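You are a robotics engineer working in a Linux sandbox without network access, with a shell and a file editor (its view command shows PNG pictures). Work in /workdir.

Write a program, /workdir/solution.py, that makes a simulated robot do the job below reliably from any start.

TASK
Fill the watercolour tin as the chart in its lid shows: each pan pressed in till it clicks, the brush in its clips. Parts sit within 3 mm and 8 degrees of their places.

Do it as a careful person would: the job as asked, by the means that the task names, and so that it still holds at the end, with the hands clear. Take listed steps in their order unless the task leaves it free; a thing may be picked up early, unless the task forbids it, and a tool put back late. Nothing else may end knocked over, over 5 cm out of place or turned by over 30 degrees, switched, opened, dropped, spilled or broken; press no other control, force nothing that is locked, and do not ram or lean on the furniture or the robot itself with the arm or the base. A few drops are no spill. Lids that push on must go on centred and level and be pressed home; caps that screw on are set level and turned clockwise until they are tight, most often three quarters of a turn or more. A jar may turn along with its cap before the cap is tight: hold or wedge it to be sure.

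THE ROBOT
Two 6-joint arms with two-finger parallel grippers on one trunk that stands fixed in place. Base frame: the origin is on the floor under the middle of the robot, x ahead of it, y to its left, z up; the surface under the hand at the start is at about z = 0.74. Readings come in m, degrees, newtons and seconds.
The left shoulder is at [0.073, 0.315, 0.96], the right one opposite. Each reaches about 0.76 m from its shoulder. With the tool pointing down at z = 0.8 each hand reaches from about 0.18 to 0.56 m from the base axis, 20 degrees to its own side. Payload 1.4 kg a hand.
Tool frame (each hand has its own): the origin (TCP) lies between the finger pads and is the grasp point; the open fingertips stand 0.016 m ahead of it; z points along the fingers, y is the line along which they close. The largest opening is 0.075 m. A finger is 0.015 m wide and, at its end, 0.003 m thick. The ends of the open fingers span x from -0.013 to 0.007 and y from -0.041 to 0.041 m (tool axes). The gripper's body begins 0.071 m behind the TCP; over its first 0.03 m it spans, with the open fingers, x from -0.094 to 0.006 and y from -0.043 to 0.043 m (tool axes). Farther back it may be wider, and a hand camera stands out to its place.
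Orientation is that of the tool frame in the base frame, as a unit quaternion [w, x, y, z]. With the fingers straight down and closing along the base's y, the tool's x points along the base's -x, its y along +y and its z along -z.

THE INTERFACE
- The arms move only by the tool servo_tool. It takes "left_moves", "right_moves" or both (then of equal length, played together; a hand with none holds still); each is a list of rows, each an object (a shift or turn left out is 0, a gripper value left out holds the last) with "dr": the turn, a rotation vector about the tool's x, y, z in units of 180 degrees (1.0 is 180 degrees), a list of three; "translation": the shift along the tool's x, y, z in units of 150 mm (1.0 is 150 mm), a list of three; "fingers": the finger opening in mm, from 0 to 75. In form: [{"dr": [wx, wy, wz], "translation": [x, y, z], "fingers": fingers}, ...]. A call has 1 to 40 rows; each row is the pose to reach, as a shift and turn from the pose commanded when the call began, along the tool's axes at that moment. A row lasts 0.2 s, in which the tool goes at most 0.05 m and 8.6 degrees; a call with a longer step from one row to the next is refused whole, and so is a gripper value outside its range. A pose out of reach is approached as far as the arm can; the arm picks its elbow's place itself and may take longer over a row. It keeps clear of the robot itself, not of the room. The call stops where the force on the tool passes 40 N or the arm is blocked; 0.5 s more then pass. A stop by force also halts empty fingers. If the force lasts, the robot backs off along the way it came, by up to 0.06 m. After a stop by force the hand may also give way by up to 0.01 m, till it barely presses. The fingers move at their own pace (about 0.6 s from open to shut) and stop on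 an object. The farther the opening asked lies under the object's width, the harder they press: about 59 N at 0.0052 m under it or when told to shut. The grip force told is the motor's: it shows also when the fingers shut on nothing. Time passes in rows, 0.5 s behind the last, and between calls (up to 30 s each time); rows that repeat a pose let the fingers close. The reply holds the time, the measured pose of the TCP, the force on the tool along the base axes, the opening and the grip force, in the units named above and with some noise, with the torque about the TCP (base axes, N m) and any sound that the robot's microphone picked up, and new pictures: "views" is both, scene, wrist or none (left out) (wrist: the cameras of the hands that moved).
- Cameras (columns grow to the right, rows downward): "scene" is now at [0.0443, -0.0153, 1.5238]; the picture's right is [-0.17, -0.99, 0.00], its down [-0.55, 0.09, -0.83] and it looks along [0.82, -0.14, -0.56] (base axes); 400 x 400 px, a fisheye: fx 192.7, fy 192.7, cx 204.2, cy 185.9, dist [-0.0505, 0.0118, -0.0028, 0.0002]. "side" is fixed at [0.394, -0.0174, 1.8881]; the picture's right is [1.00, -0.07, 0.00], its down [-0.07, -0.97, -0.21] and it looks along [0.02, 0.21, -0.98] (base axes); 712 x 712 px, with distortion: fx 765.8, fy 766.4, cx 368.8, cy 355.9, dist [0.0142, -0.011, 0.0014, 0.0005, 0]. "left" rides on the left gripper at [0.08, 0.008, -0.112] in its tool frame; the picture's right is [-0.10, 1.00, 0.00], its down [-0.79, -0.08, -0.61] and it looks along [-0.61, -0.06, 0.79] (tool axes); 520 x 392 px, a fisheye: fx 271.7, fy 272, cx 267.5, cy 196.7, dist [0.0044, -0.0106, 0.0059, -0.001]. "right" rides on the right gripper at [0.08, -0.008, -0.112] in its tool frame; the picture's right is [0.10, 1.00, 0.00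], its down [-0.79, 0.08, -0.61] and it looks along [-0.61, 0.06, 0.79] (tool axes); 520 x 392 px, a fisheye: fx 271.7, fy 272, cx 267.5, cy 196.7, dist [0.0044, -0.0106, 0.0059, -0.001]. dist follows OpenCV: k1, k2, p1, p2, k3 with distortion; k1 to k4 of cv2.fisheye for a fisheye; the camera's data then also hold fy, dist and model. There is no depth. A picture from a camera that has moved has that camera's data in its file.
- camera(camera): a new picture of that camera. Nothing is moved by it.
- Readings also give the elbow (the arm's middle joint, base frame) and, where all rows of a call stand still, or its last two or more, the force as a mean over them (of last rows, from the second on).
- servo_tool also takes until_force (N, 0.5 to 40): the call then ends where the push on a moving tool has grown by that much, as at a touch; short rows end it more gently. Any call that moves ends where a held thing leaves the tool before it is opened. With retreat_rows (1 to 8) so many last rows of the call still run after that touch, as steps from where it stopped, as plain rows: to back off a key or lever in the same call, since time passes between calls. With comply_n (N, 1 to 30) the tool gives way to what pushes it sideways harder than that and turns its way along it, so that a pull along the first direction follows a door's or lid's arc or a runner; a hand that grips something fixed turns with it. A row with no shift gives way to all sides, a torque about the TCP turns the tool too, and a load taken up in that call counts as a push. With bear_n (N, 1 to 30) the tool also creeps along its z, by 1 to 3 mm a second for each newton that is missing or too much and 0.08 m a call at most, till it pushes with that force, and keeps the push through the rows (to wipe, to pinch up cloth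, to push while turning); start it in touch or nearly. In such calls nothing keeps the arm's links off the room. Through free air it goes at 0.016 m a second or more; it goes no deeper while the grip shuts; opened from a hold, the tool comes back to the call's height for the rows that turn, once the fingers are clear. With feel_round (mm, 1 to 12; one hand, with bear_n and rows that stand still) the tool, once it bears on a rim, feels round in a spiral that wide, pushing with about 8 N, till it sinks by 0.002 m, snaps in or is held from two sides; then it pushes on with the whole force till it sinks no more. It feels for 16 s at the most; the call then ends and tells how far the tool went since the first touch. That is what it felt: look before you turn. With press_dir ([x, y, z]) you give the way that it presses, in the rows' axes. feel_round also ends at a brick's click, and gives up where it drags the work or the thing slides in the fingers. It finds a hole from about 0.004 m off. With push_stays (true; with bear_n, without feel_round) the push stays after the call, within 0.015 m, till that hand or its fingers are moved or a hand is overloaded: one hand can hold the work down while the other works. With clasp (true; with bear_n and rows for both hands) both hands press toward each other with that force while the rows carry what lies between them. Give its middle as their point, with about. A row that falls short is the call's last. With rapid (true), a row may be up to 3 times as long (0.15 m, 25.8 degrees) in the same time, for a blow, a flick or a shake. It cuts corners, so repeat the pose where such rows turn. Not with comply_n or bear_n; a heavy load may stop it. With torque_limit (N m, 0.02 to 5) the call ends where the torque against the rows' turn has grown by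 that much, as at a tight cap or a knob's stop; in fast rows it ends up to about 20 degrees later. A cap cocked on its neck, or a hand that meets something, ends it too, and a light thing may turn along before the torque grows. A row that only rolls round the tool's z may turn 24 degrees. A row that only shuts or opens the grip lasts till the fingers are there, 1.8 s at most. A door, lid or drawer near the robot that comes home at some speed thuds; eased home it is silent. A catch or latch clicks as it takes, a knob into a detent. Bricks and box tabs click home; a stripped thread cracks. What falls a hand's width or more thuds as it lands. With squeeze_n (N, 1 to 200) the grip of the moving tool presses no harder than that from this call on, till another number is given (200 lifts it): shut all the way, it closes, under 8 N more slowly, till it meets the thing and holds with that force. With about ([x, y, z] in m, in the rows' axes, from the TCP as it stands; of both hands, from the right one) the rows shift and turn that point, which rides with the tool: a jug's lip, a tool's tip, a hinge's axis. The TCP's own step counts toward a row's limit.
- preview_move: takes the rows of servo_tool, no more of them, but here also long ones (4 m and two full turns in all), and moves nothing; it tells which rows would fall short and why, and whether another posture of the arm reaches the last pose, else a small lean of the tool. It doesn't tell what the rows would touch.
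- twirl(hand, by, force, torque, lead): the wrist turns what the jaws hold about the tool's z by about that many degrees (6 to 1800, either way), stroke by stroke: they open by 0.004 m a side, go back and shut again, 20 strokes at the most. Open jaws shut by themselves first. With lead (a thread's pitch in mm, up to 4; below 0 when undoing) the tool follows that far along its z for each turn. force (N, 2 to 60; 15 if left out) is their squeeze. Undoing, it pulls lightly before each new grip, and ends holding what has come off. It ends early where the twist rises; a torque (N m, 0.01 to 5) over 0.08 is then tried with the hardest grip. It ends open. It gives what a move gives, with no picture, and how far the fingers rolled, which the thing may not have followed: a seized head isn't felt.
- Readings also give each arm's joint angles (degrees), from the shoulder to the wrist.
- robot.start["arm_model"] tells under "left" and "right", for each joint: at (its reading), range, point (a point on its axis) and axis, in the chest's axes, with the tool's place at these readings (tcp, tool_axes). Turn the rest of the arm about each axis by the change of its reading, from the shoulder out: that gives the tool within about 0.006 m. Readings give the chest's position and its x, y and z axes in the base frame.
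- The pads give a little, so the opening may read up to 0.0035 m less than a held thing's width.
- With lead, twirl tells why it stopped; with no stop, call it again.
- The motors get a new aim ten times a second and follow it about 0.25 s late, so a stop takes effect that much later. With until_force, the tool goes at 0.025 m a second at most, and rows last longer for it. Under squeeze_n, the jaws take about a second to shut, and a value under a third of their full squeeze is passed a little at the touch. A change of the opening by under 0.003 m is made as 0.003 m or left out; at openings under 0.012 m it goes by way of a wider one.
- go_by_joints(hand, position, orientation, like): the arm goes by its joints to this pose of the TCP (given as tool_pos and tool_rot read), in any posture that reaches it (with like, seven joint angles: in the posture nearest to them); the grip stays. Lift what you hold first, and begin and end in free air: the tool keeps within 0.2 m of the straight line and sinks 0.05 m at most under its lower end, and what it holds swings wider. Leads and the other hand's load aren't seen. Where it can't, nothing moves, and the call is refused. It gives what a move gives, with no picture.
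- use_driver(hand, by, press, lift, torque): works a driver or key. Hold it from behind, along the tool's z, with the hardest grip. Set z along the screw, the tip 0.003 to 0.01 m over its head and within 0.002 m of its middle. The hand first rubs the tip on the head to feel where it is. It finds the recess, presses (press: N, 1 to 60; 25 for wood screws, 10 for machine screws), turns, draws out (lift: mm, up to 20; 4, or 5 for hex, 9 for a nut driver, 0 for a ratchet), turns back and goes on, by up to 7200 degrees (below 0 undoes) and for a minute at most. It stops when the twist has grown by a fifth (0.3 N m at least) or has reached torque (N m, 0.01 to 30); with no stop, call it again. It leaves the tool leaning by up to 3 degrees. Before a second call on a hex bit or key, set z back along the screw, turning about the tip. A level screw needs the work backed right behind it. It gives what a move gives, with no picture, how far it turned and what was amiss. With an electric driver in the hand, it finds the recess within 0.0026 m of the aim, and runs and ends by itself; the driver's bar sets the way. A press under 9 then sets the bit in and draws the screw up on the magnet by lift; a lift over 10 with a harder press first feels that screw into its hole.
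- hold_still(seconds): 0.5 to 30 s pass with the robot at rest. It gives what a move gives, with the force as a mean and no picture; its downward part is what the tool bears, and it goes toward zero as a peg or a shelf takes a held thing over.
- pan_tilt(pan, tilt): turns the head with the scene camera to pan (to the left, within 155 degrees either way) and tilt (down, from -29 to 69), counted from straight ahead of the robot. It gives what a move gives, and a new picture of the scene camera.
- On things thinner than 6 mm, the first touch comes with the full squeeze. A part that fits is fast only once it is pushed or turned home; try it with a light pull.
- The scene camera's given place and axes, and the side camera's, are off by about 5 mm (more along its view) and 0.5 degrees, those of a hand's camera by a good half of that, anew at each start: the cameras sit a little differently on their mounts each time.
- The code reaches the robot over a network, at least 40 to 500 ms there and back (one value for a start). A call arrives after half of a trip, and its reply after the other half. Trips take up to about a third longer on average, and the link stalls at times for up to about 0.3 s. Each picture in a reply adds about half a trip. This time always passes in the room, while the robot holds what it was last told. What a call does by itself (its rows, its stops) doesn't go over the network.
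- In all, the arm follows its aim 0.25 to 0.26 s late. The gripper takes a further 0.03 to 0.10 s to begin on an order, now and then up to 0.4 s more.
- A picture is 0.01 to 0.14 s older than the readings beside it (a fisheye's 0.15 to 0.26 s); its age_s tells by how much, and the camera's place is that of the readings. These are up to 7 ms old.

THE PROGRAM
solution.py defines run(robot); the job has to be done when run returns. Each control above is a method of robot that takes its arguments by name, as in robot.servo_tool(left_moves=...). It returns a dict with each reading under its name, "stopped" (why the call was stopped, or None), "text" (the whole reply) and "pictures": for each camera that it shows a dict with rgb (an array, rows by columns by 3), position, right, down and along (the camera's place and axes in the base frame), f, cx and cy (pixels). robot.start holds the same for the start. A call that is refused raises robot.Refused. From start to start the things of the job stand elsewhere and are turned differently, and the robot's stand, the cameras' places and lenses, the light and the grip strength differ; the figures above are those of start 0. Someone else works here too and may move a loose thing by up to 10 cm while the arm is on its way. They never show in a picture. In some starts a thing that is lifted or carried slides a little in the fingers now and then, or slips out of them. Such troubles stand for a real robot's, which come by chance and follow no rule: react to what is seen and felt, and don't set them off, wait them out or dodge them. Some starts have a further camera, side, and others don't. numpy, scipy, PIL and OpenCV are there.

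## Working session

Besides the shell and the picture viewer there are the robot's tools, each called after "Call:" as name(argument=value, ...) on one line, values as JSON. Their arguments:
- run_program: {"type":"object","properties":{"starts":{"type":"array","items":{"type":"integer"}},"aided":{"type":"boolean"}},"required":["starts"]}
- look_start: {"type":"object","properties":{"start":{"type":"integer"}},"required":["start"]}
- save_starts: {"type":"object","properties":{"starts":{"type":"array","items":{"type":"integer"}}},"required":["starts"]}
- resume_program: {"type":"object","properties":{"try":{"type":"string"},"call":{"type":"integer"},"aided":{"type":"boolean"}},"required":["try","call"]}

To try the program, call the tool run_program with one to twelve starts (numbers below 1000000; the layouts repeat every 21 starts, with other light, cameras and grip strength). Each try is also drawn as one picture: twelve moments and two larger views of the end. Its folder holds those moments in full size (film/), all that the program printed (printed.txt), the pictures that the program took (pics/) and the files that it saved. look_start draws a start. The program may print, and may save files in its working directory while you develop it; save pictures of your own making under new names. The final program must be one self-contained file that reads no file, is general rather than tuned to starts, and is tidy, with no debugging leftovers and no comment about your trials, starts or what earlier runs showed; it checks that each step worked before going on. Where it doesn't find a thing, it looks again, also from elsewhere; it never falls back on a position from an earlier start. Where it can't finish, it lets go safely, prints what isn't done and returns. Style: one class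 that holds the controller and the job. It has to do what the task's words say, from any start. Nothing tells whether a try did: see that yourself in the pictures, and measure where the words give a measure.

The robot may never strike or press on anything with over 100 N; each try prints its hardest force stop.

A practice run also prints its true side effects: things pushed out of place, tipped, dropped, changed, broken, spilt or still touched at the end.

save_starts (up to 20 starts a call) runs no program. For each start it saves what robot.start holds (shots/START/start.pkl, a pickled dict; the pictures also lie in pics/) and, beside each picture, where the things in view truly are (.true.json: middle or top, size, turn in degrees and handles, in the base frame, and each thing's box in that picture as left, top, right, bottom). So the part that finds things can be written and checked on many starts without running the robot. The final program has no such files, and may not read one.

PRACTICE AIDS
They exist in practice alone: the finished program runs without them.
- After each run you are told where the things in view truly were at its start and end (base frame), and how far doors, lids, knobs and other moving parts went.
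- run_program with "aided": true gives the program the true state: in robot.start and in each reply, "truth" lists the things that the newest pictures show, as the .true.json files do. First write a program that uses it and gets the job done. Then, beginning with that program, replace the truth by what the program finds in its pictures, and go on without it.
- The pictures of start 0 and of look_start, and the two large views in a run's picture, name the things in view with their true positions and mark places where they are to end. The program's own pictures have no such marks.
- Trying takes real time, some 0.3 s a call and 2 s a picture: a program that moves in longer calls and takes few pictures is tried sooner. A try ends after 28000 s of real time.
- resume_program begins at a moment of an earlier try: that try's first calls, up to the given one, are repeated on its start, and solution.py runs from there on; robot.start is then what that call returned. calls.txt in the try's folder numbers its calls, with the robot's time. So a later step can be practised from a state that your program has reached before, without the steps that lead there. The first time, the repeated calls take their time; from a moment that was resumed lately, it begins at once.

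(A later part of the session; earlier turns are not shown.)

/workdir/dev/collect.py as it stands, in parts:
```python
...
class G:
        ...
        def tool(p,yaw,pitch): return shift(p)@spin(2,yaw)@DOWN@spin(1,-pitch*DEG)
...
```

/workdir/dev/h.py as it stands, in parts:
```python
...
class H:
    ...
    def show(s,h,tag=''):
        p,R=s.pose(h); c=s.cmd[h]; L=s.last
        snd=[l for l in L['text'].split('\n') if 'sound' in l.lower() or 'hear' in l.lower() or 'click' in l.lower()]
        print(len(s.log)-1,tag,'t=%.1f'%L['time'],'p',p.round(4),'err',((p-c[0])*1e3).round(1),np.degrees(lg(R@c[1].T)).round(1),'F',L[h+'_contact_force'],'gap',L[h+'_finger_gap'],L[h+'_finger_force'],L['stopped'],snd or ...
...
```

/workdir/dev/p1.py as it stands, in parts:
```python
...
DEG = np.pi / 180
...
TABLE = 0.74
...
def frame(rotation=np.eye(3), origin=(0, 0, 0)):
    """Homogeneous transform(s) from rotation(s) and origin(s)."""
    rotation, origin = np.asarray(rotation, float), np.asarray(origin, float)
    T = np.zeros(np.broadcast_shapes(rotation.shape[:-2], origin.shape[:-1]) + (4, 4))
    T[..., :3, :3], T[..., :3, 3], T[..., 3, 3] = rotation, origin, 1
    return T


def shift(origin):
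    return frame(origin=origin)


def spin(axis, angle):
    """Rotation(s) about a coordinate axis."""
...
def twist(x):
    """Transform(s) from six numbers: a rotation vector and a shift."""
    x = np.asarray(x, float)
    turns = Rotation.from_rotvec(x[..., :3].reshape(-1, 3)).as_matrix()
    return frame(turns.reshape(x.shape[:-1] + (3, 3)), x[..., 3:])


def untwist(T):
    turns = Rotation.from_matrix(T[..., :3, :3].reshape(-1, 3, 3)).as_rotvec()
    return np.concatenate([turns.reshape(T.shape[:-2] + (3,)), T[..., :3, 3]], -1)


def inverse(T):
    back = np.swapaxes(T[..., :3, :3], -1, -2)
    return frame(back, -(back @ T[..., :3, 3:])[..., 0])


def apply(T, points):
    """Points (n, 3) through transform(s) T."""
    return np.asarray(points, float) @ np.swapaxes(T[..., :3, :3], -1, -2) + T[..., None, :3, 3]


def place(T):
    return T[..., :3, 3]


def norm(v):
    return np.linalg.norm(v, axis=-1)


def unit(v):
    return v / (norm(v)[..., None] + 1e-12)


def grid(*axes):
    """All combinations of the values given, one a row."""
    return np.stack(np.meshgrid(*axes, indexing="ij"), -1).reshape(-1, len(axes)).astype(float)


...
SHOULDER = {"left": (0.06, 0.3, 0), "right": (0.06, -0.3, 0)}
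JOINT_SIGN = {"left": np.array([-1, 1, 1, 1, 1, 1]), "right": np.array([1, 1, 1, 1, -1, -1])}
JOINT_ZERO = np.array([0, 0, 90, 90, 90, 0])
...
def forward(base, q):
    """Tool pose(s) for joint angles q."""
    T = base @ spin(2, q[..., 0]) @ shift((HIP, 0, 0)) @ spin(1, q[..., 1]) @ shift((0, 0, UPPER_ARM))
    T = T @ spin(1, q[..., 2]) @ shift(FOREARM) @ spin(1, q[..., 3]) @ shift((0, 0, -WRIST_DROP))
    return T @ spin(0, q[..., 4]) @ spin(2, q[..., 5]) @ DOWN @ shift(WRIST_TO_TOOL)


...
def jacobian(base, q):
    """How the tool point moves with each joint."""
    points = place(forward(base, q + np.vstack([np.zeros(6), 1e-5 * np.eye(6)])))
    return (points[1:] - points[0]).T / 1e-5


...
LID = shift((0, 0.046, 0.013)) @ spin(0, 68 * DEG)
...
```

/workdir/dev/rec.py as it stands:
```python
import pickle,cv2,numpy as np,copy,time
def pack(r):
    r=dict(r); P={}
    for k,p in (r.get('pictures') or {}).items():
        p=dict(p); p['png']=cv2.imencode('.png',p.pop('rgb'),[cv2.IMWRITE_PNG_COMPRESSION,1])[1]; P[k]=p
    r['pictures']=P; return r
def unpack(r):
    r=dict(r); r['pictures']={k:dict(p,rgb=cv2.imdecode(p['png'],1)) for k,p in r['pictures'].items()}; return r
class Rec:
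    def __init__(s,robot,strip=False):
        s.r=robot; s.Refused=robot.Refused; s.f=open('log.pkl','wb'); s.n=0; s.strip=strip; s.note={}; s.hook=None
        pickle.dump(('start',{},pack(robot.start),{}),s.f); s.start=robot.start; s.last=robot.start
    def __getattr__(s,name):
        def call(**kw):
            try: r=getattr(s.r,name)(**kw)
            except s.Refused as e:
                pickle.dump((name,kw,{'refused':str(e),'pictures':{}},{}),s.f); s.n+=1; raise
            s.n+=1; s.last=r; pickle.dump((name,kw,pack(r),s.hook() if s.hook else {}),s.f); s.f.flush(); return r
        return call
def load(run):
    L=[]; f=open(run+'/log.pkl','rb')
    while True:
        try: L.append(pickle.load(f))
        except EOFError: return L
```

Call:
run_program(starts=[27,28,30,34,36,37], aided=true)

```text
start 27: the program ran to its end; ended at 192 s after 70 calls; force stops 0; side effects: none; picture: runs/016_start27/film.png
truly, at the start (base frame, m): watercolour tin middle [0.426, 0.117, 0.746], turned -12.0 degrees; travel brush middle [0.426, -0.12, 0.762], turned -90.0 degrees; gamboge pan middle [0.406, 0.371, 0.746], turned -64.0 degrees; cadmium pan middle [0.533, -0.205, 0.751], turned 40.0 degrees; crimson pan middle [0.566, 0.298, 0.75], turned -165.0 degrees; mauve pan middle [0.475, -0.161, 0.754], turned 6.0 degrees; cobalt pan middle [0.441, 0.263, 0.754], turned -107.0 degrees; viridian pan middle [0.467, 0.22, 0.754], turned 78.0 degrees; umber pan middle [0.466, -0.063, 0.754], turned 73.0 degrees; lampblack pan middle [0.431, 0.334, 0.754], turned -75.0 degrees; watercolour tin lid middle [0.441, 0.186, 0.795], turned to 112.0 degrees (shut 0.0, open 112.0); pan board middle [0.48, 0.296, 0.744], turned -75.0 degrees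; turquoise pan middle [0.529, 0.257, 0.754], turned -75.0 degrees; brush board middle [0.488, -0.12, 0.751], turned -90.0 degrees; rose pan middle [0.518, -0.101, 0.754], turned -90.0 degrees
truly, at the end (base frame, m): watercolour tin middle [0.426, 0.117, 0.746], turned -12.0 degrees; travel brush middle [0.426, -0.12, 0.762], turned -90.0 degrees; gamboge pan middle [0.406, 0.371, 0.746], turned -64.0 degrees; cadmium pan middle [0.533, -0.205, 0.751], turned 40.0 degrees; crimson pan middle [0.566, 0.298, 0.75], turned -165.0 degrees; mauve pan middle [0.475, -0.161, 0.754], turned 6.0 degrees; cobalt pan middle [0.441, 0.263, 0.754], turned -107.0 degrees; viridian pan middle [0.467, 0.22, 0.754], turned 78.0 degrees; umber pan middle [0.466, -0.063, 0.754], turned 73.0 degrees; lampblack pan middle [0.431, 0.334, 0.754], turned -75.0 degrees; pan board middle [0.48, 0.296, 0.744], turned -75.0 degrees; watercolour tin lid middle [0.441, 0.186, 0.795], turned to 112.0 degrees (shut 0.0, open 112.0); turquoise pan middle [0.529, 0.257, 0.754], turned -75.0 degrees
truly, parts that move: watercolour tin lid turns from 0 (shut) to 112 (open) degrees: 112 at the start, 112 to 112 on the way, 112 at the end

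start 28: the program ran to its end; ended at 172 s after 67 calls; force stops 0; side effects: none; picture: runs/016_start28/film.png
truly, at the start (base frame, m): watercolour tin middle [0.52, 0.076, 0.746], turned 11.0 degrees; travel brush middle [0.476, -0.17, 0.762], turned -90.0 degrees; gamboge pan middle [0.448, 0.31, 0.746], turned -173.0 degrees; cadmium pan middle [0.522, -0.23, 0.754], turned 43.0 degrees; crimson pan middle [0.52, 0.335, 0.746], turned 89.0 degrees; mauve pan middle [0.622, -0.222, 0.751], turned -122.0 degrees; cobalt pan middle [0.558, 0.256, 0.754], turned -159.0 degrees; viridian pan middle [0.611, 0.255, 0.754], turned 132.0 degrees; umber pan middle [0.544, -0.096, 0.754], turned 47.0 degrees; lampblack pan middle [0.522, 0.202, 0.754], turned -108.0 degrees; watercolour tin lid middle [0.507, 0.146, 0.795], turned to 112.0 degrees (shut 0.0, open 112.0); pan board middle [0.538, 0.25, 0.744], turned -90.0 degrees; turquoise pan middle [0.575, 0.2, 0.754], turned -90.0 degrees; brush board middle [0.538, -0.17, 0.751], turned -90.0 degrees; rose pan middle [0.568, -0.151, 0.754], turned -90.0 degrees
truly, at the end (base frame, m): watercolour tin middle [0.52, 0.076, 0.746], turned 11.0 degrees; travel brush middle [0.476, -0.17, 0.762], turned -90.0 degrees; gamboge pan middle [0.448, 0.31, 0.746], turned -173.0 degrees; cadmium pan middle [0.522, -0.23, 0.754], turned 43.0 degrees; crimson pan middle [0.52, 0.335, 0.746], turned 89.0 degrees; mauve pan middle [0.622, -0.222, 0.751], turned -122.0 degrees; cobalt pan middle [0.558, 0.256, 0.754], turned -159.0 degrees; viridian pan middle [0.611, 0.255, 0.754], turned 132.0 degrees; umber pan middle [0.544, -0.096, 0.754], turned 47.0 degrees; lampblack pan middle [0.522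, 0.202, 0.754], turned -108.0 degrees; pan board middle [0.538, 0.25, 0.744], turned -90.0 degrees
truly, parts that move: watercolour tin lid turns from 0 (shut) to 112 (open) degrees: 112 at the start, 112 to 112 on the way, 112 at the end

start 30: the program ran to its end; ended at 205 s after 71 calls; force stops 0; side effects: none; picture: runs/016_start30/film.png
truly, at the start (base frame, m): watercolour tin middle [0.432, -0.07, 0.746], turned 96.0 degrees; travel brush middle [0.426, -0.27, 0.762], turned -90.0 degrees; gamboge pan middle [0.568, 0.153, 0.754], turned 151.0 degrees; cadmium pan middle [0.465, -0.254, 0.754], turned 84.0 degrees; crimson pan middle [0.527, 0.223, 0.746], turned -100.0 degrees; mauve pan middle [0.552, -0.332, 0.754], turned 33.0 degrees; cobalt pan middle [0.42, 0.073, 0.752], turned -15.0 degrees; viridian pan middle [0.536, 0.186, 0.754], turned -99.0 degrees; umber pan middle [0.493, -0.311, 0.754], turned -21.0 degrees; lampblack pan middle [0.469, 0.16, 0.754], turned -170.0 degrees; watercolour tin lid middle [0.362, -0.078, 0.795], turned to 112.0 degrees (shut 0.0, open 112.0); brush board middle [0.488, -0.27, 0.751], turned -90.0 degrees; rose pan middle [0.518, -0.251, 0.754], turned -90.0 degrees; turquoise pan middle [0.52, 0.087, 0.754], turned -99.0 degrees; pan board middle [0.492, 0.143, 0.744], turned -99.0 degrees
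truly, at the end (base frame, m): watercolour tin middle [0.432, -0.07, 0.746], turned 96.0 degrees; travel brush middle [0.426, -0.27, 0.762], turned -90.0 degrees; gamboge pan middle [0.568, 0.153, 0.754], turned 151.0 degrees; cadmium pan middle [0.465, -0.254, 0.754], turned 84.0 degrees; crimson pan middle [0.527, 0.223, 0.746], turned -100.0 degrees; mauve pan middle [0.552, -0.332, 0.754], turned 33.0 degrees; cobalt pan middle [0.42, 0.073, 0.752], turned -15.0 degrees; viridian pan middle [0.536, 0.186, 0.754], turned -99.0 degrees; umber pan middle [0.493, -0.311, 0.754], turned -21.0 degrees; lampblack pan middle [0.469, 0.16, 0.754], turned -170.0 degrees; brush board middle [0.488, -0.27, 0.751], turned -90.0 degrees; rose pan middle [0.518, -0.251, 0.754], turned -90.0 degrees; watercolour tin lid middle [0.362, -0.078, 0.795], turned to 112.0 degrees (shut 0.0, open 112.0)
truly, parts that move: watercolour tin lid turns from 0 (shut) to 112 (open) degrees: 112 at the start, 112 to 112 on the way, 112 at the end

start 34: the program ran to its end; ended at 200 s after 70 calls; force stops 0; side effects: none; picture: runs/016_start34/film.png
truly, at the start (base frame, m): watercolour tin middle [0.498, -0.006, 0.746], turned 43.0 degrees; travel brush middle [0.426, -0.22, 0.762], turned -90.0 degrees; gamboge pan middle [0.394, 0.139, 0.749], turned 160.0 degrees; cadmium pan middle [0.465, -0.288, 0.754], turned 172.0 degrees; crimson pan middle [0.45, 0.25, 0.754], turned 149.0 degrees; mauve pan middle [0.473, -0.149, 0.754], turned 54.0 degrees; cobalt pan middle [0.464, 0.201, 0.754], turned 57.0 degrees; viridian pan middle [0.577, 0.241, 0.749], turned 10.0 degrees; umber pan middle [0.508, -0.313, 0.749], turned -83.0 degrees; lampblack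 pan middle [0.402, 0.26, 0.751], turned -70.0 degrees; watercolour tin lid middle [0.45, 0.046, 0.795], turned to 112.0 degrees (shut 0.0, open 112.0); brush board middle [0.488, -0.22, 0.751], turned -90.0 degrees; rose pan middle [0.518, -0.201, 0.754], turned -90.0 degrees; turquoise pan middle [0.525, 0.15, 0.754], turned -90.0 degrees; pan board middle [0.488, 0.2, 0.744], turned -90.0 degrees
truly, at the end (base frame, m): watercolour tin middle [0.498, -0.006, 0.746], turned 43.0 degrees; travel brush middle [0.426, -0.22, 0.762], turned -90.0 degrees; gamboge pan middle [0.394, 0.139, 0.749], turned 160.0 degrees; cadmium pan middle [0.465, -0.288, 0.754], turned 172.0 degrees; crimson pan middle [0.45, 0.25, 0.754], turned 149.0 degrees; mauve pan middle [0.473, -0.149, 0.754], turned 54.0 degrees; cobalt pan middle [0.464, 0.201, 0.754], turned 57.0 degrees; viridian pan middle [0.577, 0.241, 0.749], turned 10.0 degrees; umber pan middle [0.508, -0.313, 0.749], turned -83.0 degrees; lampblack pan middle [0.402, 0.26, 0.751], turned -70.0 degrees; brush board middle [0.488, -0.22, 0.751], turned -90.0 degrees; pan board middle [0.488, 0.2, 0.744], turned -90.0 degrees; rose pan middle [0.518, -0.201, 0.754], turned -90.0 degrees
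truly, parts that move: watercolour tin lid turns from 0 (shut) to 112 (open) degrees: 112 at the start, 112 to 112 on the way, 112 at the end; paper table etching paper drawer slides from 0 (shut) to 381 (open) mm: 0 at the start, 0 to 0 on the way, 0 at the end

start 36: the program ran to its end; ended at 198 s after 70 calls; force stops 0; side effects: none; picture: runs/016_start36/film.png
truly, at the start (base frame, m): watercolour tin middle [0.51, 0.04, 0.746], turned -178.0 degrees; travel brush middle [0.426, -0.115, 0.762], turned -87.0 degrees; gamboge pan middle [0.562, 0.347, 0.754], turned -149.0 degrees; cadmium pan middle [0.579, -0.109, 0.749], turned 10.0 degrees; crimson pan middle [0.488, 0.303, 0.754], turned -105.0 degrees; mauve pan middle [0.467, -0.104, 0.754], turned -129.0 degrees; cobalt pan middle [0.405, 0.232, 0.746], turned -75.0 degrees; viridian pan middle [0.507, 0.356, 0.754], turned 79.0 degrees; umber pan middle [0.55, -0.157, 0.754], turned -37.0 degrees; lampblack pan middle [0.463, 0.35, 0.754], turned -90.0 degrees; pan board middle [0.5, 0.3, 0.744], turned -90.0 degrees; turquoise pan middle [0.537, 0.25, 0.754], turned -90.0 degrees; watercolour tin lid middle [0.512, -0.03, 0.795], turned to 112.0 degrees (shut 0.0, open 112.0); brush board middle [0.488, -0.111, 0.751], turned -87.0 degrees
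truly, at the end (base frame, m): watercolour tin middle [0.484, 0.116, 0.746], turned -174.0 degrees; travel brush middle [0.426, -0.115, 0.762], turned -87.0 degrees; gamboge pan middle [0.562, 0.347, 0.754], turned -149.0 degrees; cadmium pan middle [0.579, -0.109, 0.749], turned 10.0 degrees; crimson pan middle [0.488, 0.303, 0.754], turned -105.0 degrees; mauve pan middle [0.467, -0.104, 0.754], turned -129.0 degrees; cobalt pan middle [0.405, 0.232, 0.746], turned -75.0 degrees; viridian pan middle [0.507, 0.356, 0.754], turned 79.0 degrees; umber pan middle [0.55, -0.157, 0.754], turned -37.0 degrees; lampblack pan middle [0.463, 0.35, 0.754], turned -90.0 degrees; pan board middle [0.5, 0.3, 0.744], turned -90.0 degrees; turquoise pan middle [0.537, 0.25, 0.754], turned -90.0 degrees
truly, parts that move: watercolour tin lid turns from 0 (shut) to 112 (open) degrees: 112 at the start, 110.8 to 112 on the way, 112 at the end; paper table etching paper drawer slides from 0 (shut) to 381 (open) mm: 0 at the start, 0 to 0 on the way, 0 at the end

start 37: the program ran to its end; ended at 190 s after 68 calls; force stops 0; side effects: none; picture: runs/016_start37/film.png
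truly, at the start (base frame, m): watercolour tin middle [0.512, 0.134, 0.746], turned 16.0 degrees; travel brush middle [0.426, -0.12, 0.762], turned -90.0 degrees; gamboge pan middle [0.43, 0.356, 0.754], turned 170.0 degrees; cadmium pan middle [0.57, -0.034, 0.75], turned -80.0 degrees; crimson pan middle [0.583, 0.373, 0.749], turned -3.0 degrees; mauve pan middle [0.504, -0.042, 0.753], turned -48.0 degrees; cobalt pan middle [0.449, 0.264, 0.754], turned 52.0 degrees; viridian pan middle [0.525, 0.35, 0.754], turned -90.0 degrees; umber pan middle [0.568, -0.148, 0.752], turned -81.0 degrees; lampblack pan middle [0.474, 0.373, 0.754], turned -67.0 degrees; watercolour tin lid middle [0.493, 0.202, 0.795], turned to 112.0 degrees (shut 0.0, open 112.0); pan board middle [0.488, 0.3, 0.744], turned -90.0 degrees; turquoise pan middle [0.525, 0.25, 0.754], turned -90.0 degrees; brush board middle [0.488, -0.12, 0.751], turned -90.0 degrees; rose pan middle [0.518, -0.101, 0.754], turned -90.0 degrees
truly, at the end (base frame, m): watercolour tin middle [0.512, 0.134, 0.746], turned 16.0 degrees; travel brush middle [0.426, -0.12, 0.762], turned -90.0 degrees; gamboge pan middle [0.43, 0.356, 0.754], turned 170.0 degrees; cadmium pan middle [0.57, -0.034, 0.75], turned -80.0 degrees; crimson pan middle [0.583, 0.373, 0.749], turned -3.0 degrees; mauve pan middle [0.504, -0.042, 0.753], turned -48.0 degrees; cobalt pan middle [0.449, 0.264, 0.754], turned 52.0 degrees; viridian pan middle [0.525, 0.35, 0.754], turned -90.0 degrees; umber pan middle [0.568, -0.148, 0.752], turned -81.0 degrees; lampblack pan middle [0.474, 0.373, 0.754], turned -67.0 degrees; pan board middle [0.488, 0.3, 0.744], turned -90.0 degrees; watercolour tin lid middle [0.493, 0.202, 0.795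], turned to 112.0 degrees (shut 0.0, open 112.0); turquoise pan middle [0.525, 0.25, 0.754], turned -90.0 degrees
truly, parts that move: watercolour tin lid turns from 0 (shut) to 112 (open) degrees: 112 at the start, 112 to 112 on the way, 112 at the end; paper table etching paper drawer slides from 0 (shut) to 381 (open) mm: 0 at the start, 0 to 0 on the way, 0 at the end
```

```bash
ls -la --time-style=full-iso /workdir/runs/*/log.pkl | tail -6
```

```text
-rw-r--r-- 1 agent agent 13892305 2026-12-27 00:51:05.821552949 +0000 /workdir/runs/016_start27/log.pkl
-rw-r--r-- 1 agent agent 13061607 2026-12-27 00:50:37.068616419 +0000 /workdir/runs/016_start28/log.pkl
-rw-r--r-- 1 agent agent 14951404 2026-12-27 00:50:50.511572498 +0000 /workdir/runs/016_start30/log.pkl
-rw-r--r-- 1 agent agent 13747659 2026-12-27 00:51:07.817097346 +0000 /workdir/runs/016_start34/log.pkl
-rw-r--r-- 1 agent agent 13600209 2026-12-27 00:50:49.544268786 +0000 /workdir/runs/016_start36/log.pkl
-rw-r--r-- 1 agent agent 13397107 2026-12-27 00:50:43.067237968 +0000 /workdir/runs/016_start37/log.pkl
```

```bash
cd /workdir; export OMP_NUM_THREADS=1; cat > dev/p2.py <<'E'
from p1 import *


# ---------------------------------------------------------------- pictures

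LINEAR = ((np.arange(256) / 255) ** 2.2).astype(np.float32)
CAMERA_MOUNT = {"left": twist((-0.4966, -0.5474, 1.6017, 0.0801, 0.0078, -0.1108)),
                "right": twist((-0.5338, -0.4838, 1.4155, 0.08, -0.0079, -0.1115))}


def make_view(picture, pose):
    """A fisheye picture with its lens, its pose and the mask of pixels that show the room."""
    rgb = np.asarray(picture["rgb"], np.uint8)
    view = SimpleNamespace(rgb=rgb, pose=pose, focal=np.array([picture["f"], picture["fy"]]),
                           centre=np.array([picture["cx"], picture["cy"]]), dist=picture["dist"],
                           light=LINEAR[rgb], free=np.zeros(rgb.shape[:2], np.uint8))
    view.free[2:-2, 2:-2] = 1
    rows, columns = np.indices(rgb.shape[:2])
    view.free[np.hypot(columns - view.centre[0], rows - view.centre[1]) > 1.02 * view.focal[0]] = 0
    return view


def lens(view, angle):
    square = angle ** 2
    return 1 + square * np.polyval(view.dist[3::-1], square)


def pixels(view, points):
    """Where points given in the camera's frame show."""
    radius = np.hypot(points[..., 0], points[..., 1]) + 1e-12
    angle = np.minimum(np.arctan2(radius, points[..., 2]), 1.5)
    return points[..., :2] * (angle * lens(view, angle) / radius)[..., None] * view.focal + view.centre


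def rays(view, uv):
    """The directions of pixels in the camera's frame."""
    m = (uv - view.centre) / view.focal
    radius = angle = norm(m) + 1e-12
    for _ in range(5):
        angle = radius / lens(view, angle)
    return np.concatenate([m * (np.sin(angle) / radius)[..., None], np.cos(angle)[..., None]], -1)


def project(view, points):
    """Where points given in the base frame show."""
    return pixels(view, (points - place(view.pose)) @ view.pose[:3, :3])


def sample(image, uv, method=cv2.INTER_LINEAR):
    """The image at pixels uv (any shape); zero outside it."""
    flat = uv.reshape(-1, 2).astype(np.float32)
    padded = np.resize(flat, (len(flat) // 512 + 1, 512, 2))
    values = cv2.remap(image, padded, None, method).reshape((-1,) + image.shape[2:])
    return values[:len(flat)].reshape(uv.shape[:-1] + image.shape[2:])


def in_sight(view, uv):
    return sample(view.free, uv, cv2.INTER_NEAREST) > 0


def cover(view, points, grow=0):
    """Take the outline of points (camera frame) out of the view's free pixels."""
    hull = cv2.convexHull(np.round(pixels(view, points)).astype(np.int32))
    cv2.fillConvexPoly(view.free, hull, 0)
    cv2.polylines(view.free, [hull], True, 0, 1 + 2 * grow)


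def cover_hand(view, mount, gap):
    """Mask the fingers and the gripper's body."""
    for side in (-1, 1):
        outline = [(x, side * (gap / 2 + y), z) for z, thick in ((0.016, 0.0025), (-0.01, 0.0075), (-0.058, 0.028))
                   for x in (z - 0.02, 0.0065) for y in (0, thick)]
        cover(view, apply(inverse(mount), outline[:8]), 2)
        cover(view, apply(inverse(mount), outline[4:]), 2)
    cover(view, apply(inverse(mount), grid((-0.094, 0.008), (-0.06, 0, 0.06), (-0.066, -0.1))), 4)


def hidden(eye, points, boxes):
    """Which points lie behind one of the boxes as seen from the eye."""
    behind = np.zeros(len(points), bool)
    for pose, half in boxes:
        start, ends = apply(inverse(pose), [eye])[0], apply(inverse(pose), points)
        times = (np.array([-half, half])[:, None] - start) / (ends - start + 1e-12)
        enter, leave = times.min(0).max(-1), times.max(0).min(-1)
        behind |= (enter < leave) & (enter < 0.995) & (leave > 0)
    return behind


def find_edges(image, uv, normals, reach):
    """The offset along each normal to the steepest rise of the image, and the rise's contrast."""
    steps = np.arange(-reach - 1.5, reach + 1.6, 0.5)
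    along = normals[:, ::-1] * (-1, 1)
    lines = uv[:, None, None] + normals[:, None, None] * steps[:, None, None] + along[:, None, None] * [[-1], [0], [1]]
    profile = sample(image, lines, cv2.INTER_CUBIC).mean(2)
    rise, steps = profile[:, 2:] - profile[:, :-2], steps[1:-1]
    row = np.arange(len(uv))
    k = (rise * np.exp(-0.5 * (steps / reach) ** 2))[:, 2:-2].argmax(1) + 2
    before, peak, after = rise[row, k - 1], rise[row, k], rise[row, k + 1]
    offset = np.clip(0.5 * (before - after) / np.minimum(before - 2 * peak + after, -1e-9), -1, 1)
    return steps[k] + 0.5 * offset, peak / (profile[row, k + 1] + 0.01)


def edge_normals(view, pose, edges):
    """Pixels of edge points (point, tangent, bright side), and normals towards the bright side."""
    uv, ahead, bright = pixels(view, apply(pose, edges[0] + 1e-4 * np.array([0 * edges[1], edges[1], edges[2]])))
    normals = unit((ahead - uv)[:, ::-1] * (-1, 1))
    return uv, normals * np.sign(((bright - uv) * normals).sum(-1))[:, None]


def edge_points(segments):
    """Points, tangents and bright sides along segments (start, end, bright side, count)."""
    rows = [(np.add(a, np.subtract(b, a) * (i + 0.5) / n), unit(np.subtract(b, a)), side)
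            for a, b, side, n in segments for i in range(n)]
    return np.array(rows, float).transpose(1, 0, 2)


def least_squares(residuals, steps, spread, offset=0.0, scale=1.0, rounds=3):
    """Robust Gauss-Newton about zero, with a prior of the given spread about -offset."""
    x = np.zeros(len(steps))
    for _ in range(rounds):
        r = residuals(x + np.vstack([np.zeros(len(x)), np.diag(steps)]))
        slopes = (r[1:] - r[0]) / np.reshape(steps, (-1, 1))
        weighted = slopes / (scale ** 2 + r[0] ** 2)
        stiffness = weighted @ slopes.T + np.diag(1 / np.square(spread))
        x = x - np.linalg.solve(stiffness, weighted @ r[0] + (x + offset) / np.square(spread))
    return x, stiffness


# ---------------------------------------------------------------- the tin

FLOOR, WELL_Y, WELL_PITCH, CLIP_Y = 0.0054, 0.0085, 0.022, -0.03
WELL_X = (np.arange(8) - 3.5) * WELL_PITCH
CARD = LID @ shift((0, 0, -0.0059))
SQUARES = apply(CARD, grid(WELL_X, [0.056], [0]))
PAN_ROW = (shift((0, WELL_Y, 0.011)), np.array([0.088, 0.016, 0.007]))


def tin_edges(eye):
    """The tin's borders between black and white that show from the eye (tin frame)."""
    tray, card = [], []
    for s in (-1, 1):
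        z = FLOOR if s * eye[0] < 0.1 else 0.013
        tray.append(((s * 0.1001, -0.037, z), (s * 0.1001, 0.037, z), (-s, 0, 0), 18))
        z = FLOOR if s * eye[1] < 0.043 else 0.013
        tray.append(((-0.094, s * 0.043, z), (0.094, s * 0.043, z), (0, -s, 0), 32))
        if s * eye[0] < 0.1:
            tray.append(((s * 0.103, -0.037, 0.013), (s * 0.103, 0.037, 0.013), (s, 0, 0), 8))
        if s * eye[0] < 0.09:
            card.append(((s * 0.0979, 0.012, 0), (s * 0.0979, 0.08, 0), (-s, 0, 0), 10))
        for x in WELL_X:
            u = 0.056 + s * 0.0159
            card.append(((x + s * 0.0097, 0.043, 0), (x + s * 0.0097, 0.069, 0), (s, 0, 0), 4))
            card.append(((x - 0.007, u, 0), (x + 0.007, u, 0), (0, s, 0), 3))
    if eye[1] < 0.043:
        tray.append(((-0.094, -0.0463, 0.013), (0.094, -0.0463, 0.013), (0, -1, 0), 16))
    card.append(((-0.09, 0.0077, 0), (0.09, 0.0077, 0), (0, 1, 0), 16))
    edges = edge_points(tray)
    if unit(eye - SQUARES[3]) @ CARD[:3, 2] > 0.2:
        chart = edge_points(card) @ CARD[:3, :3].T
        chart[0] += place(CARD)
        edges = np.concatenate([edges, chart], 1)
    lid = (CARD @ shift((0, 0.047, -0.002)), np.array([0.106, 0.05, 0.0015]))
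    return edges[:, ~hidden(eye, edges[0], [PAN_ROW, lid])]


def track_tin(view, guess, reaches=(7, 5, 3, 2, 1.5)):
    """Fit the tin's edges. Gives its pose, the share and number of edges that fit, and the fit's stiffness."""
    image = cv2.GaussianBlur(view.light.min(2), (0, 0), 0.7)
    start = pose = inverse(view.pose) @ guess
    for reach in reaches:
        edges = tin_edges(place(inverse(pose)))
        uv, normals = edge_normals(view, pose, edges)
        shown = in_sight(view, uv) & in_sight(view, uv + 3 * normals) & in_sight(view, uv - 3 * normals)
        if shown.sum() < 30:
            return SimpleNamespace(pose=guess, share=0.0, count=0)
        points, uv, normals = edges[0, shown], uv[shown], normals[shown]
        offset, contrast = find_edges(image, uv, normals, reach)
        clear = contrast > 0.12

        def residuals(x):
            moved = pixels(view, apply(pose @ twist(x), points[clear])) - uv[clear]
            return (moved * normals[clear]).sum(-1) - offset[clear] + 0.1

        x, stiffness = least_squares(residuals, [1e-4] * 3 + [1e-5] * 3, [0.03] * 3 + [0.01] * 3,
                                     untwist(inverse(start) @ pose), reach / 4)
        good = np.abs(residuals(x)) < 0.7
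        pose = pose @ twist(x)
    return SimpleNamespace(pose=view.pose @ pose, share=good.sum() / shown.sum(), count=good.sum(),
                           stiffness=stiffness)
E
cat > dev/data.py <<'E'
import sys,glob; sys.path.insert(0,'/workdir/dev')
from p2 import *
import rec,pickle
np.set_printoptions(suppress=True,linewidth=220,precision=2)
JJ=[0,1,3,4,5,6]; BASE={h:shift(np.add(SHOULDER[h],(0,0,.96))) for h in SHOULDER}
def joints(r,h):
    q=np.radians((np.array(r[h+'_joint angles'])[JJ]-JOINT_ZERO)*JOINT_SIGN[h]); Jv=jacobian(BASE[h],q)
    return q+Jv.T@np.linalg.solve(Jv@Jv.T+np.eye(3)*.25**2,r[h+'_tool_pos']-place(forward(BASE[h],q)))
def given(p):
    U,_,V=np.linalg.svd(np.array([p['right'],p['down'],p['along']],float).T); return frame(U@V,p['position'])
def tinpose(t): return shift([*t['centre'][:2],TABLE])@spin(2,t['yaw']*DEG)
def shots(run,tags=None):
    L=rec.load(run); T={}; out=[]; qp={}
    for i,(n,kw,r,x) in enumerate(L):
        T={**T,**{t['name']:t for t in r.get('truth',[])}}
        for h,p in r['pictures'].items():
            if h=='side' or (tags and x.get('tag') not in tags): continue
            p=dict(p,rgb=cv2.imdecode(p['png'],1)); v=make_view(p,given(p)); v.h=h; v.i=i; v.tag=x.get('tag'); v.T=T; v.r=r; v.run=run; v.pic=p
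            if h!='scene':
                v.q=joints(r,h); v.gap=r[h+'_finger_gap']; v.pose=forward(BASE[h],v.q)@CAMERA_MOUNT[h]; cover_hand(v,CAMERA_MOUNT[h],v.gap)
                v.lag=x['qc'][h]-v.q if h in x.get('qc',{}) else None
            out.append(v)
    return out
def draw(v,pts,col=(0,255,255),im=None,s=1):
    im=cv2.resize(v.rgb,None,fx=s,fy=s,interpolation=cv2.INTER_CUBIC) if im is None else im
    for u in project(v,np.array(pts)): cv2.circle(im,tuple(np.round((u+.5)*s-.5).astype(int).tolist()),0 if s<2 else 1,col,-1)
    return im
def montage(ims,cols,out='dev/m1.png'):
    H=max(i.shape[0] for i in ims);W=max(i.shape[1] for i in ims)
    ims=[cv2.copyMakeBorder(i,0,H-i.shape[0],0,W-i.shape[1],cv2.BORDER_CONSTANT) for i in ims]
    while len(ims)%cols: ims.append(np.zeros_like(ims[0]))
    cv2.imwrite(out,np.vstack([np.hstack(ims[i:i+cols]) for i in range(0,len(ims),cols)])[...,::-1])
RUNS=sorted(glob.glob('/workdir/runs/016_*'))
E
cat > dev/an7.py <<'E'
from data import *
ims=[]
for run in RUNS:
    V=shots(run,('tin','well','survey','close','finger'))
    for v in (V[1],V[4],V[8],V[12],V[17]):
        im=v.rgb.copy(); im[cv2.morphologyEx(v.free,cv2.MORPH_GRADIENT,np.ones((2,2)))>0]=(0,255,0); ims.append(cv2.resize(im,None,fx=.7,fy=.7,interpolation=cv2.INTER_AREA))
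montage(ims,5)
E
python3 dev/an7.py
```

```text
(no output)
```

View /workdir/dev/m1.png

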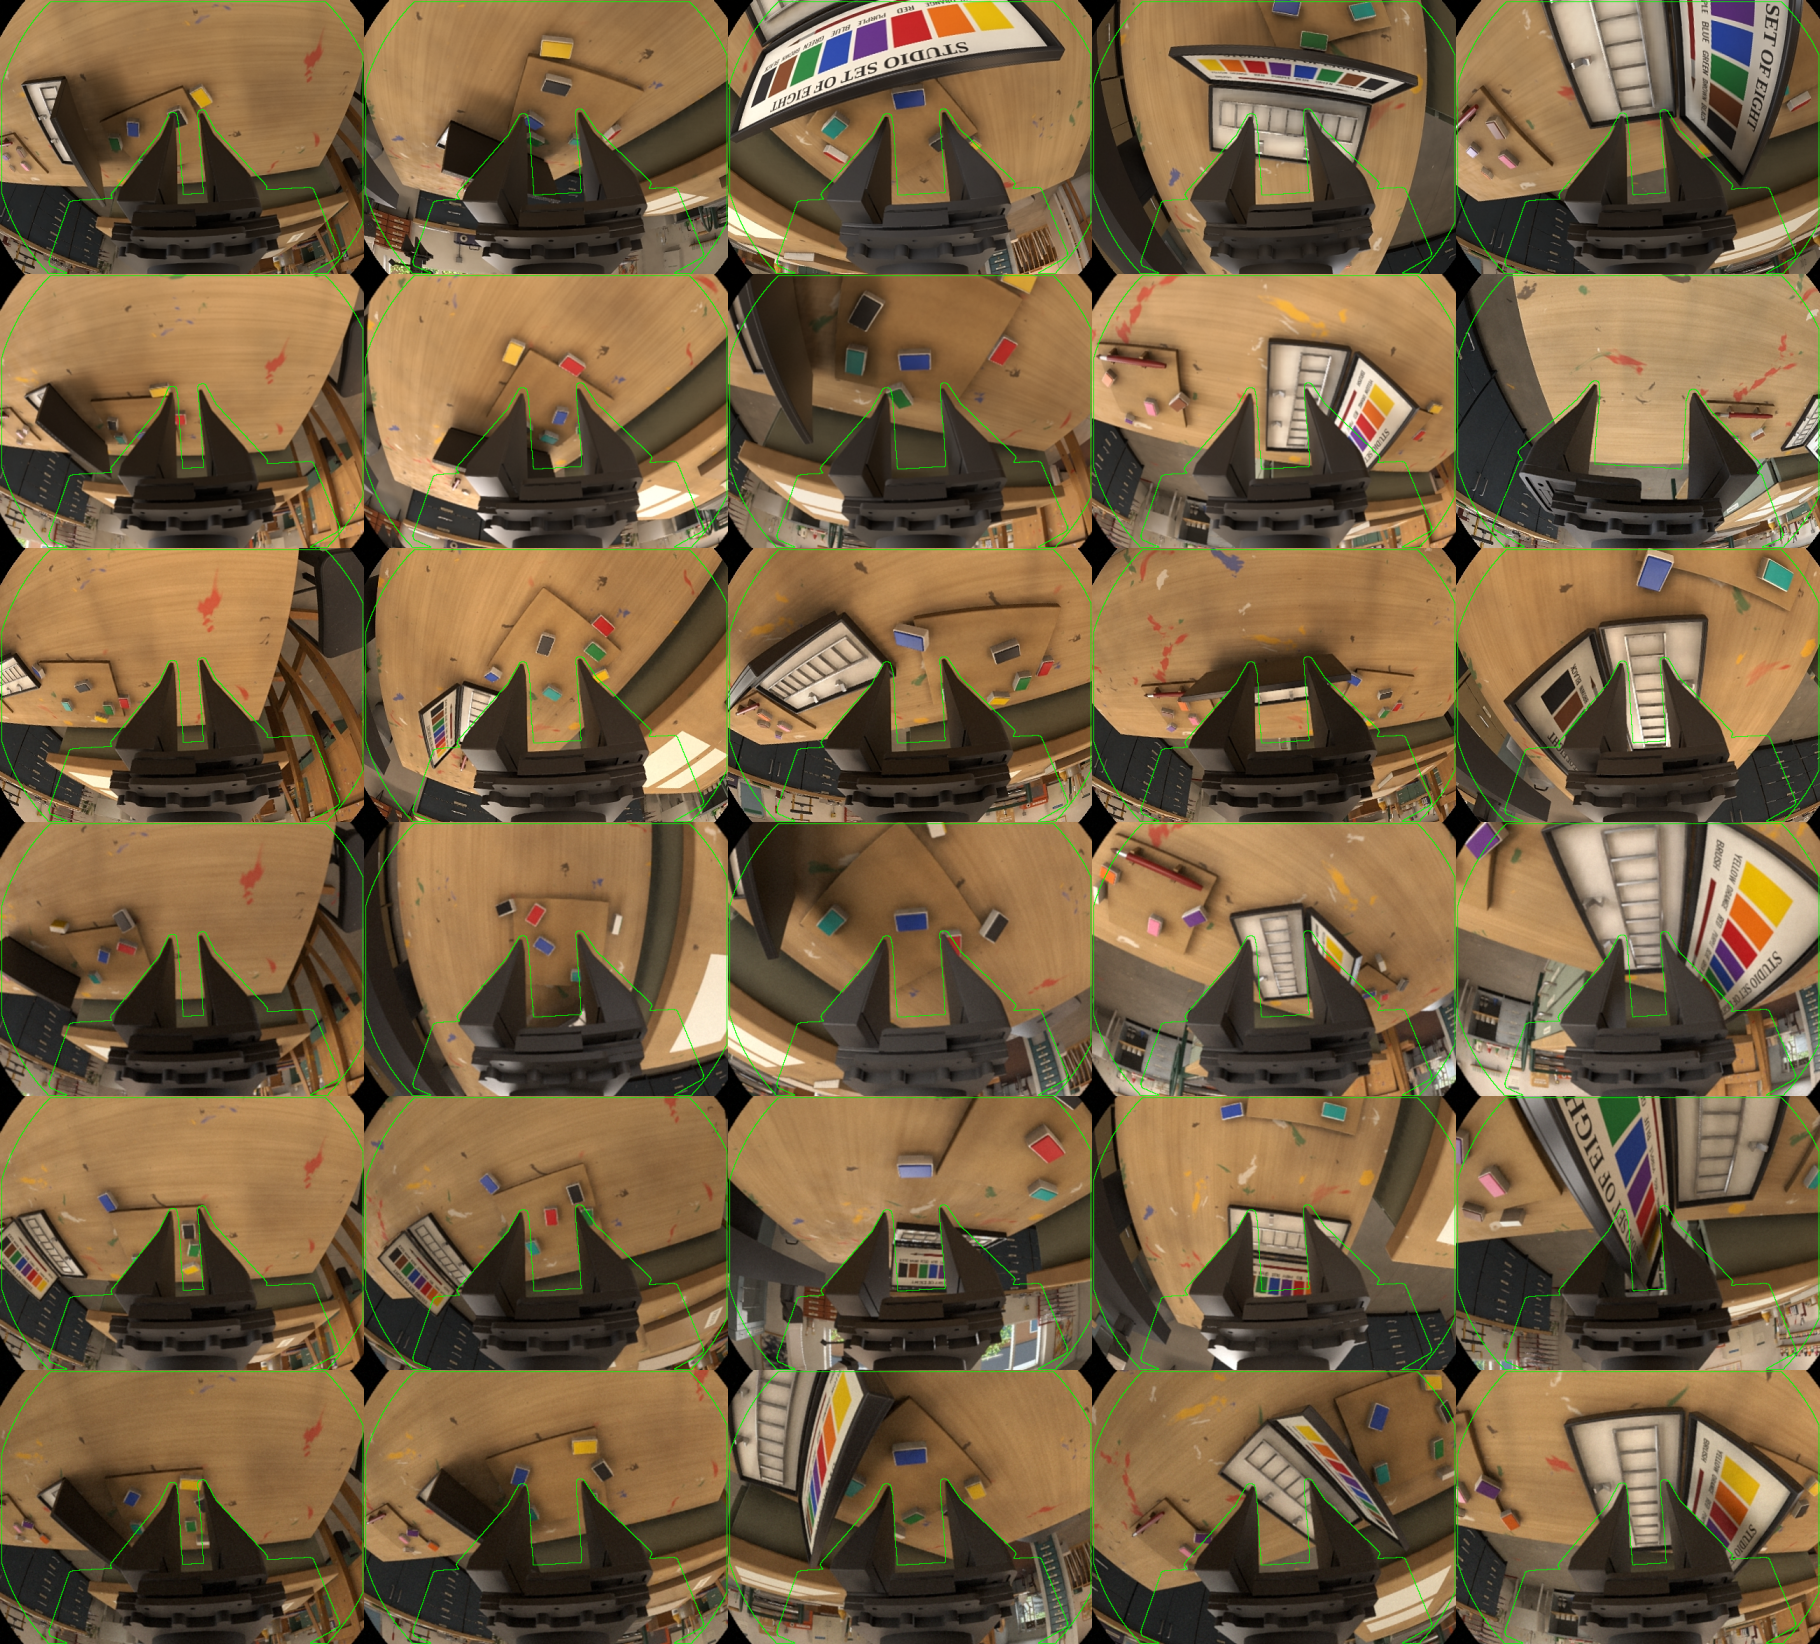

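```bash
cd /workdir; export OMP_NUM_THREADS=1; cat > dev/an8.py <<'E'
from data import *
import time
COL=np.array([[240,180,20],[240,105,28],[205,35,40],[110,52,135],[45,72,170],[45,130,60],[135,68,35],[42,36,38]],float)
def coarse(v,tin,W=36):
    pose=inverse(v.pose)@tin; img=cv2.GaussianBlur(v.rgb.min(2).astype(np.float32),(0,0),2.5)
    G=np.dstack([cv2.Sobel(img,cv2.CV_32F,1,0),cv2.Sobel(img,cv2.CV_32F,0,1)])/8*v.free[...,None]
    uv,n=edge_normals(v,pose,tin_edges(place(inverse(pose)))); S=grid(np.arange(-W,W+1,2),np.arange(-W,W+1,2))
    sc=np.clip((sample(G,uv+S[:,None])*n).sum(-1),-6,6).sum(1)
    if (place(inverse(pose))-SQUARES[3])@CARD[:3,2]>0:
        col=sample(v.rgb,pixels(v,apply(pose,SQUARES))+S[:,None])+15.; C=COL+15
        sc+=100*np.exp(-(norm(col/col.sum(-1,keepdims=True)-C/C.sum(-1,keepdims=True))/.08)**2)[:,:7].sum(1)
    s=S[sc.argmax()]; return v.pose@twist([-s[1]/272,s[0]/272,0,0,0,0])@pose
out=[]
for run in RUNS:
    for v in shots(run,('tin','well','survey','close','finger')):
        tin=tinpose(v.T['watercolour tin']); t0=time.time(); f=track_tin(v,coarse(v,tin))
        if f.count<60 or f.share<.5: continue
        cam=tin@inverse(f.pose)@v.pose; tool=cam@inverse(CAMERA_MOUNT[v.h]); rd=forward(BASE[v.h],v.q)
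        C=np.linalg.inv(f.stiffness); sd=np.sqrt(np.diag(C))
        out.append(dict(run=run,h=v.h,i=v.i,q=v.q,lag=v.lag,rel=inverse(v.pose)@f.pose,tin=tin,S=f.stiffness,tag=v.tag,count=f.count,share=f.share))
        if run in RUNS[:2]: print(run[-2:],v.h[0],v.i,v.tag,f.count,'%.2f'%f.share,'rot',untwist(tool@inverse(rd))[:3]/DEG,'tcp',(place(tool)-place(rd))*1e3,'sd',sd[:3]/DEG,sd[3:]*1e3)
pickle.dump(out,open('dev/an8.pkl','wb')); print(len(out))
E
python3 dev/an8.py
```

```text
27 l 14 close 146 0.97 rot [-0.61  2.8  -2.98] tcp [-2.68 -0.06  1.16] sd [0.06 0.06 0.03] [0.07 0.07 0.1 ]
27 l 17 tin 127 0.91 rot [ 3.09  1.64 -3.12] tcp [-1.71  9.49 -5.48] sd [0.15 0.14 0.18] [0.14 0.46 0.29]
27 l 18 tin 241 1.00 rot [ 0.88  2.32 -2.85] tcp [4.13 3.57 1.82] sd [0.05 0.05 0.02] [0.05 0.06 0.1 ]
27 l 19 tin 74 0.82 rot [ 0.88  1.51 -3.29] tcp [-2.35  5.62  1.53] sd [0.49 0.25 0.16] [0.19 0.67 1.16]
27 l 20 tin 145 0.99 rot [ 0.27  1.79 -2.88] tcp [2.32 3.67 2.99] sd [0.09 0.07 0.05] [0.08 0.09 0.2 ]
27 l 21 tin 94 0.82 rot [ 1.36  1.75 -3.32] tcp [-2.94  4.19 -0.6 ] sd [0.16 0.36 0.14] [0.24 0.13 0.18]
27 l 22 well 150 0.91 rot [ 1.72  1.93 -3.19] tcp [-1.85  4.54 -1.33] sd [0.07 0.05 0.04] [0.12 0.03 0.05]
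27 l 32 well 147 0.94 rot [ 2.12  1.82 -2.97] tcp [-0.1   8.19 -2.14] sd [0.05 0.05 0.05] [0.06 0.04 0.06]
27 r 42 survey 63 0.89 rot [-0.52 -2.04 -2.18] tcp [0.49 3.1  2.  ] sd [0.31 0.4  0.21] [0.49 0.33 0.93]
27 r 44 close 101 0.75 rot [-1.09 -2.08 -1.85] tcp [-3.24  0.68  3.96] sd [0.19 0.18 0.22] [0.15 1.35 0.52]
27 r 50 tin 128 0.84 rot [ 0.51 -1.88 -1.86] tcp [-1.9   6.5   2.76] sd [0.15 0.19 0.17] [0.1  0.36 0.31]
27 r 51 tin 125 0.84 rot [ 0.12 -2.61 -2.07] tcp [-3.54  7.56  1.19] sd [0.1  0.12 0.11] [0.09 0.12 0.12]
27 r 52 tin 139 0.82 rot [ 0.36 -2.29 -2.16] tcp [-0.92  5.65  1.63] sd [0.13 0.14 0.13] [0.07 0.22 0.21]
27 r 53 tin 89 0.87 rot [ 0.73 -2.12 -1.99] tcp [-0.29  7.84  1.42] sd [0.18 0.11 0.09] [0.35 0.46 0.48]
27 r 54 tin 136 0.80 rot [ 0.78 -1.73 -1.95] tcp [-1.91 10.89  1.66] sd [0.16 0.11 0.07] [0.33 0.09 0.21]
27 r 55 well 140 0.94 rot [ 0.93 -2.33 -1.67] tcp [-3.35  5.97  2.3 ] sd [0.08 0.07 0.06] [0.08 0.05 0.12]
27 r 60 well 142 0.81 rot [ 1.26 -2.09 -1.66] tcp [-2.31  7.61  3.36] sd [0.06 0.04 0.04] [0.09 0.03 0.05]
27 r 65 well 115 0.94 rot [ 0.72 -2.18 -2.27] tcp [1.46 6.78 1.78] sd [0.06 0.05 0.06] [0.09 0.06 0.08]
28 l 15 tin 113 0.93 rot [-2.33 -1.56  2.17] tcp [-3.91 -2.52  4.1 ] sd [0.12 0.08 0.05] [0.11 0.07 0.17]
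28 l 17 tin 105 0.92 rot [-2.37 -1.91  2.45] tcp [-4.31 -1.61  2.2 ] sd [0.09 0.09 0.07] [0.16 0.14 0.3 ]
28 l 18 tin 146 0.96 rot [-2.48 -0.78  2.26] tcp [-5.64 -2.23  3.98] sd [0.11 0.06 0.06] [0.12 0.06 0.13]
28 l 19 tin 85 0.94 rot [-2.33 -1.14  2.19] tcp [-2.95 -3.11  6.81] sd [0.24 0.16 0.1 ] [0.09 0.14 0.28]
28 l 20 well 142 0.86 rot [-2.59 -1.17  1.48] tcp [-8.2  -2.24  4.28] sd [0.06 0.04 0.04] [0.09 0.03 0.05]
28 l 25 well 146 0.86 rot [-2.7 -1.1  1.8] tcp [-7.03  0.33  4.19] sd [0.06 0.04 0.05] [0.08 0.05 0.06]
28 l 30 well 141 0.89 rot [-2.81 -1.16  1.66] tcp [-7.12 -0.2   3.95] sd [0.05 0.05 0.05] [0.07 0.04 0.06]
28 r 37 finger 60 0.73 rot [ 1.74  1.2  -2.48] tcp [ 2.13 -0.36 -1.91] sd [0.31 0.27 0.3 ] [2.86 3.24 1.79]
28 r 42 close 87 0.91 rot [ 0.74  1.28 -2.51] tcp [ 0.95 -1.94 -2.74] sd [0.26 0.27 0.22] [0.21 1.7  0.73]
28 r 43 close 106 0.90 rot [ 0.64  2.24 -2.16] tcp [ 0.53 -6.42 -4.96] sd [0.19 0.16 0.17] [0.08 0.87 0.45]
28 r 44 close 63 0.84 rot [ 0.86  2.65 -2.53] tcp [-3.29 -2.21 -4.17] sd [0.19 0.28 0.73] [0.56 1.91 0.57]
28 r 47 tin 130 0.89 rot [-0.38  1.83 -2.53] tcp [ 2.59 -8.54 -2.16] sd [0.17 0.12 0.09] [0.13 0.26 0.29]
28 r 48 tin 102 0.97 rot [-0.61  1.58 -2.21] tcp [  2.93 -11.03  -4.24] sd [0.11 0.07 0.09] [0.32 0.09 0.24]
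28 r 49 tin 87 0.97 rot [-0.27  2.06 -1.89] tcp [ 0.95 -8.48 -4.79] sd [0.13 0.07 0.06] [0.26 0.22 0.25]
28 r 51 tin 85 1.00 rot [-0.43  1.94 -2.04] tcp [ 1.54 -8.9  -3.91] sd [0.13 0.08 0.06] [0.33 0.16 0.27]
28 r 52 well 142 0.93 rot [-0.01  1.99 -1.34] tcp [ 1.06 -8.51 -6.76] sd [0.05 0.05 0.06] [0.08 0.06 0.06]
28 r 57 well 124 0.96 rot [-0.22  1.72 -2.06] tcp [  3.5  -11.57  -5.88] sd [0.07 0.05 0.09] [0.09 0.09 0.07]
28 r 62 well 125 0.96 rot [ 0.11  1.89 -1.68] tcp [  3.86 -11.3   -7.04] sd [0.05 0.06 0.07] [0.1  0.07 0.07]
115
```

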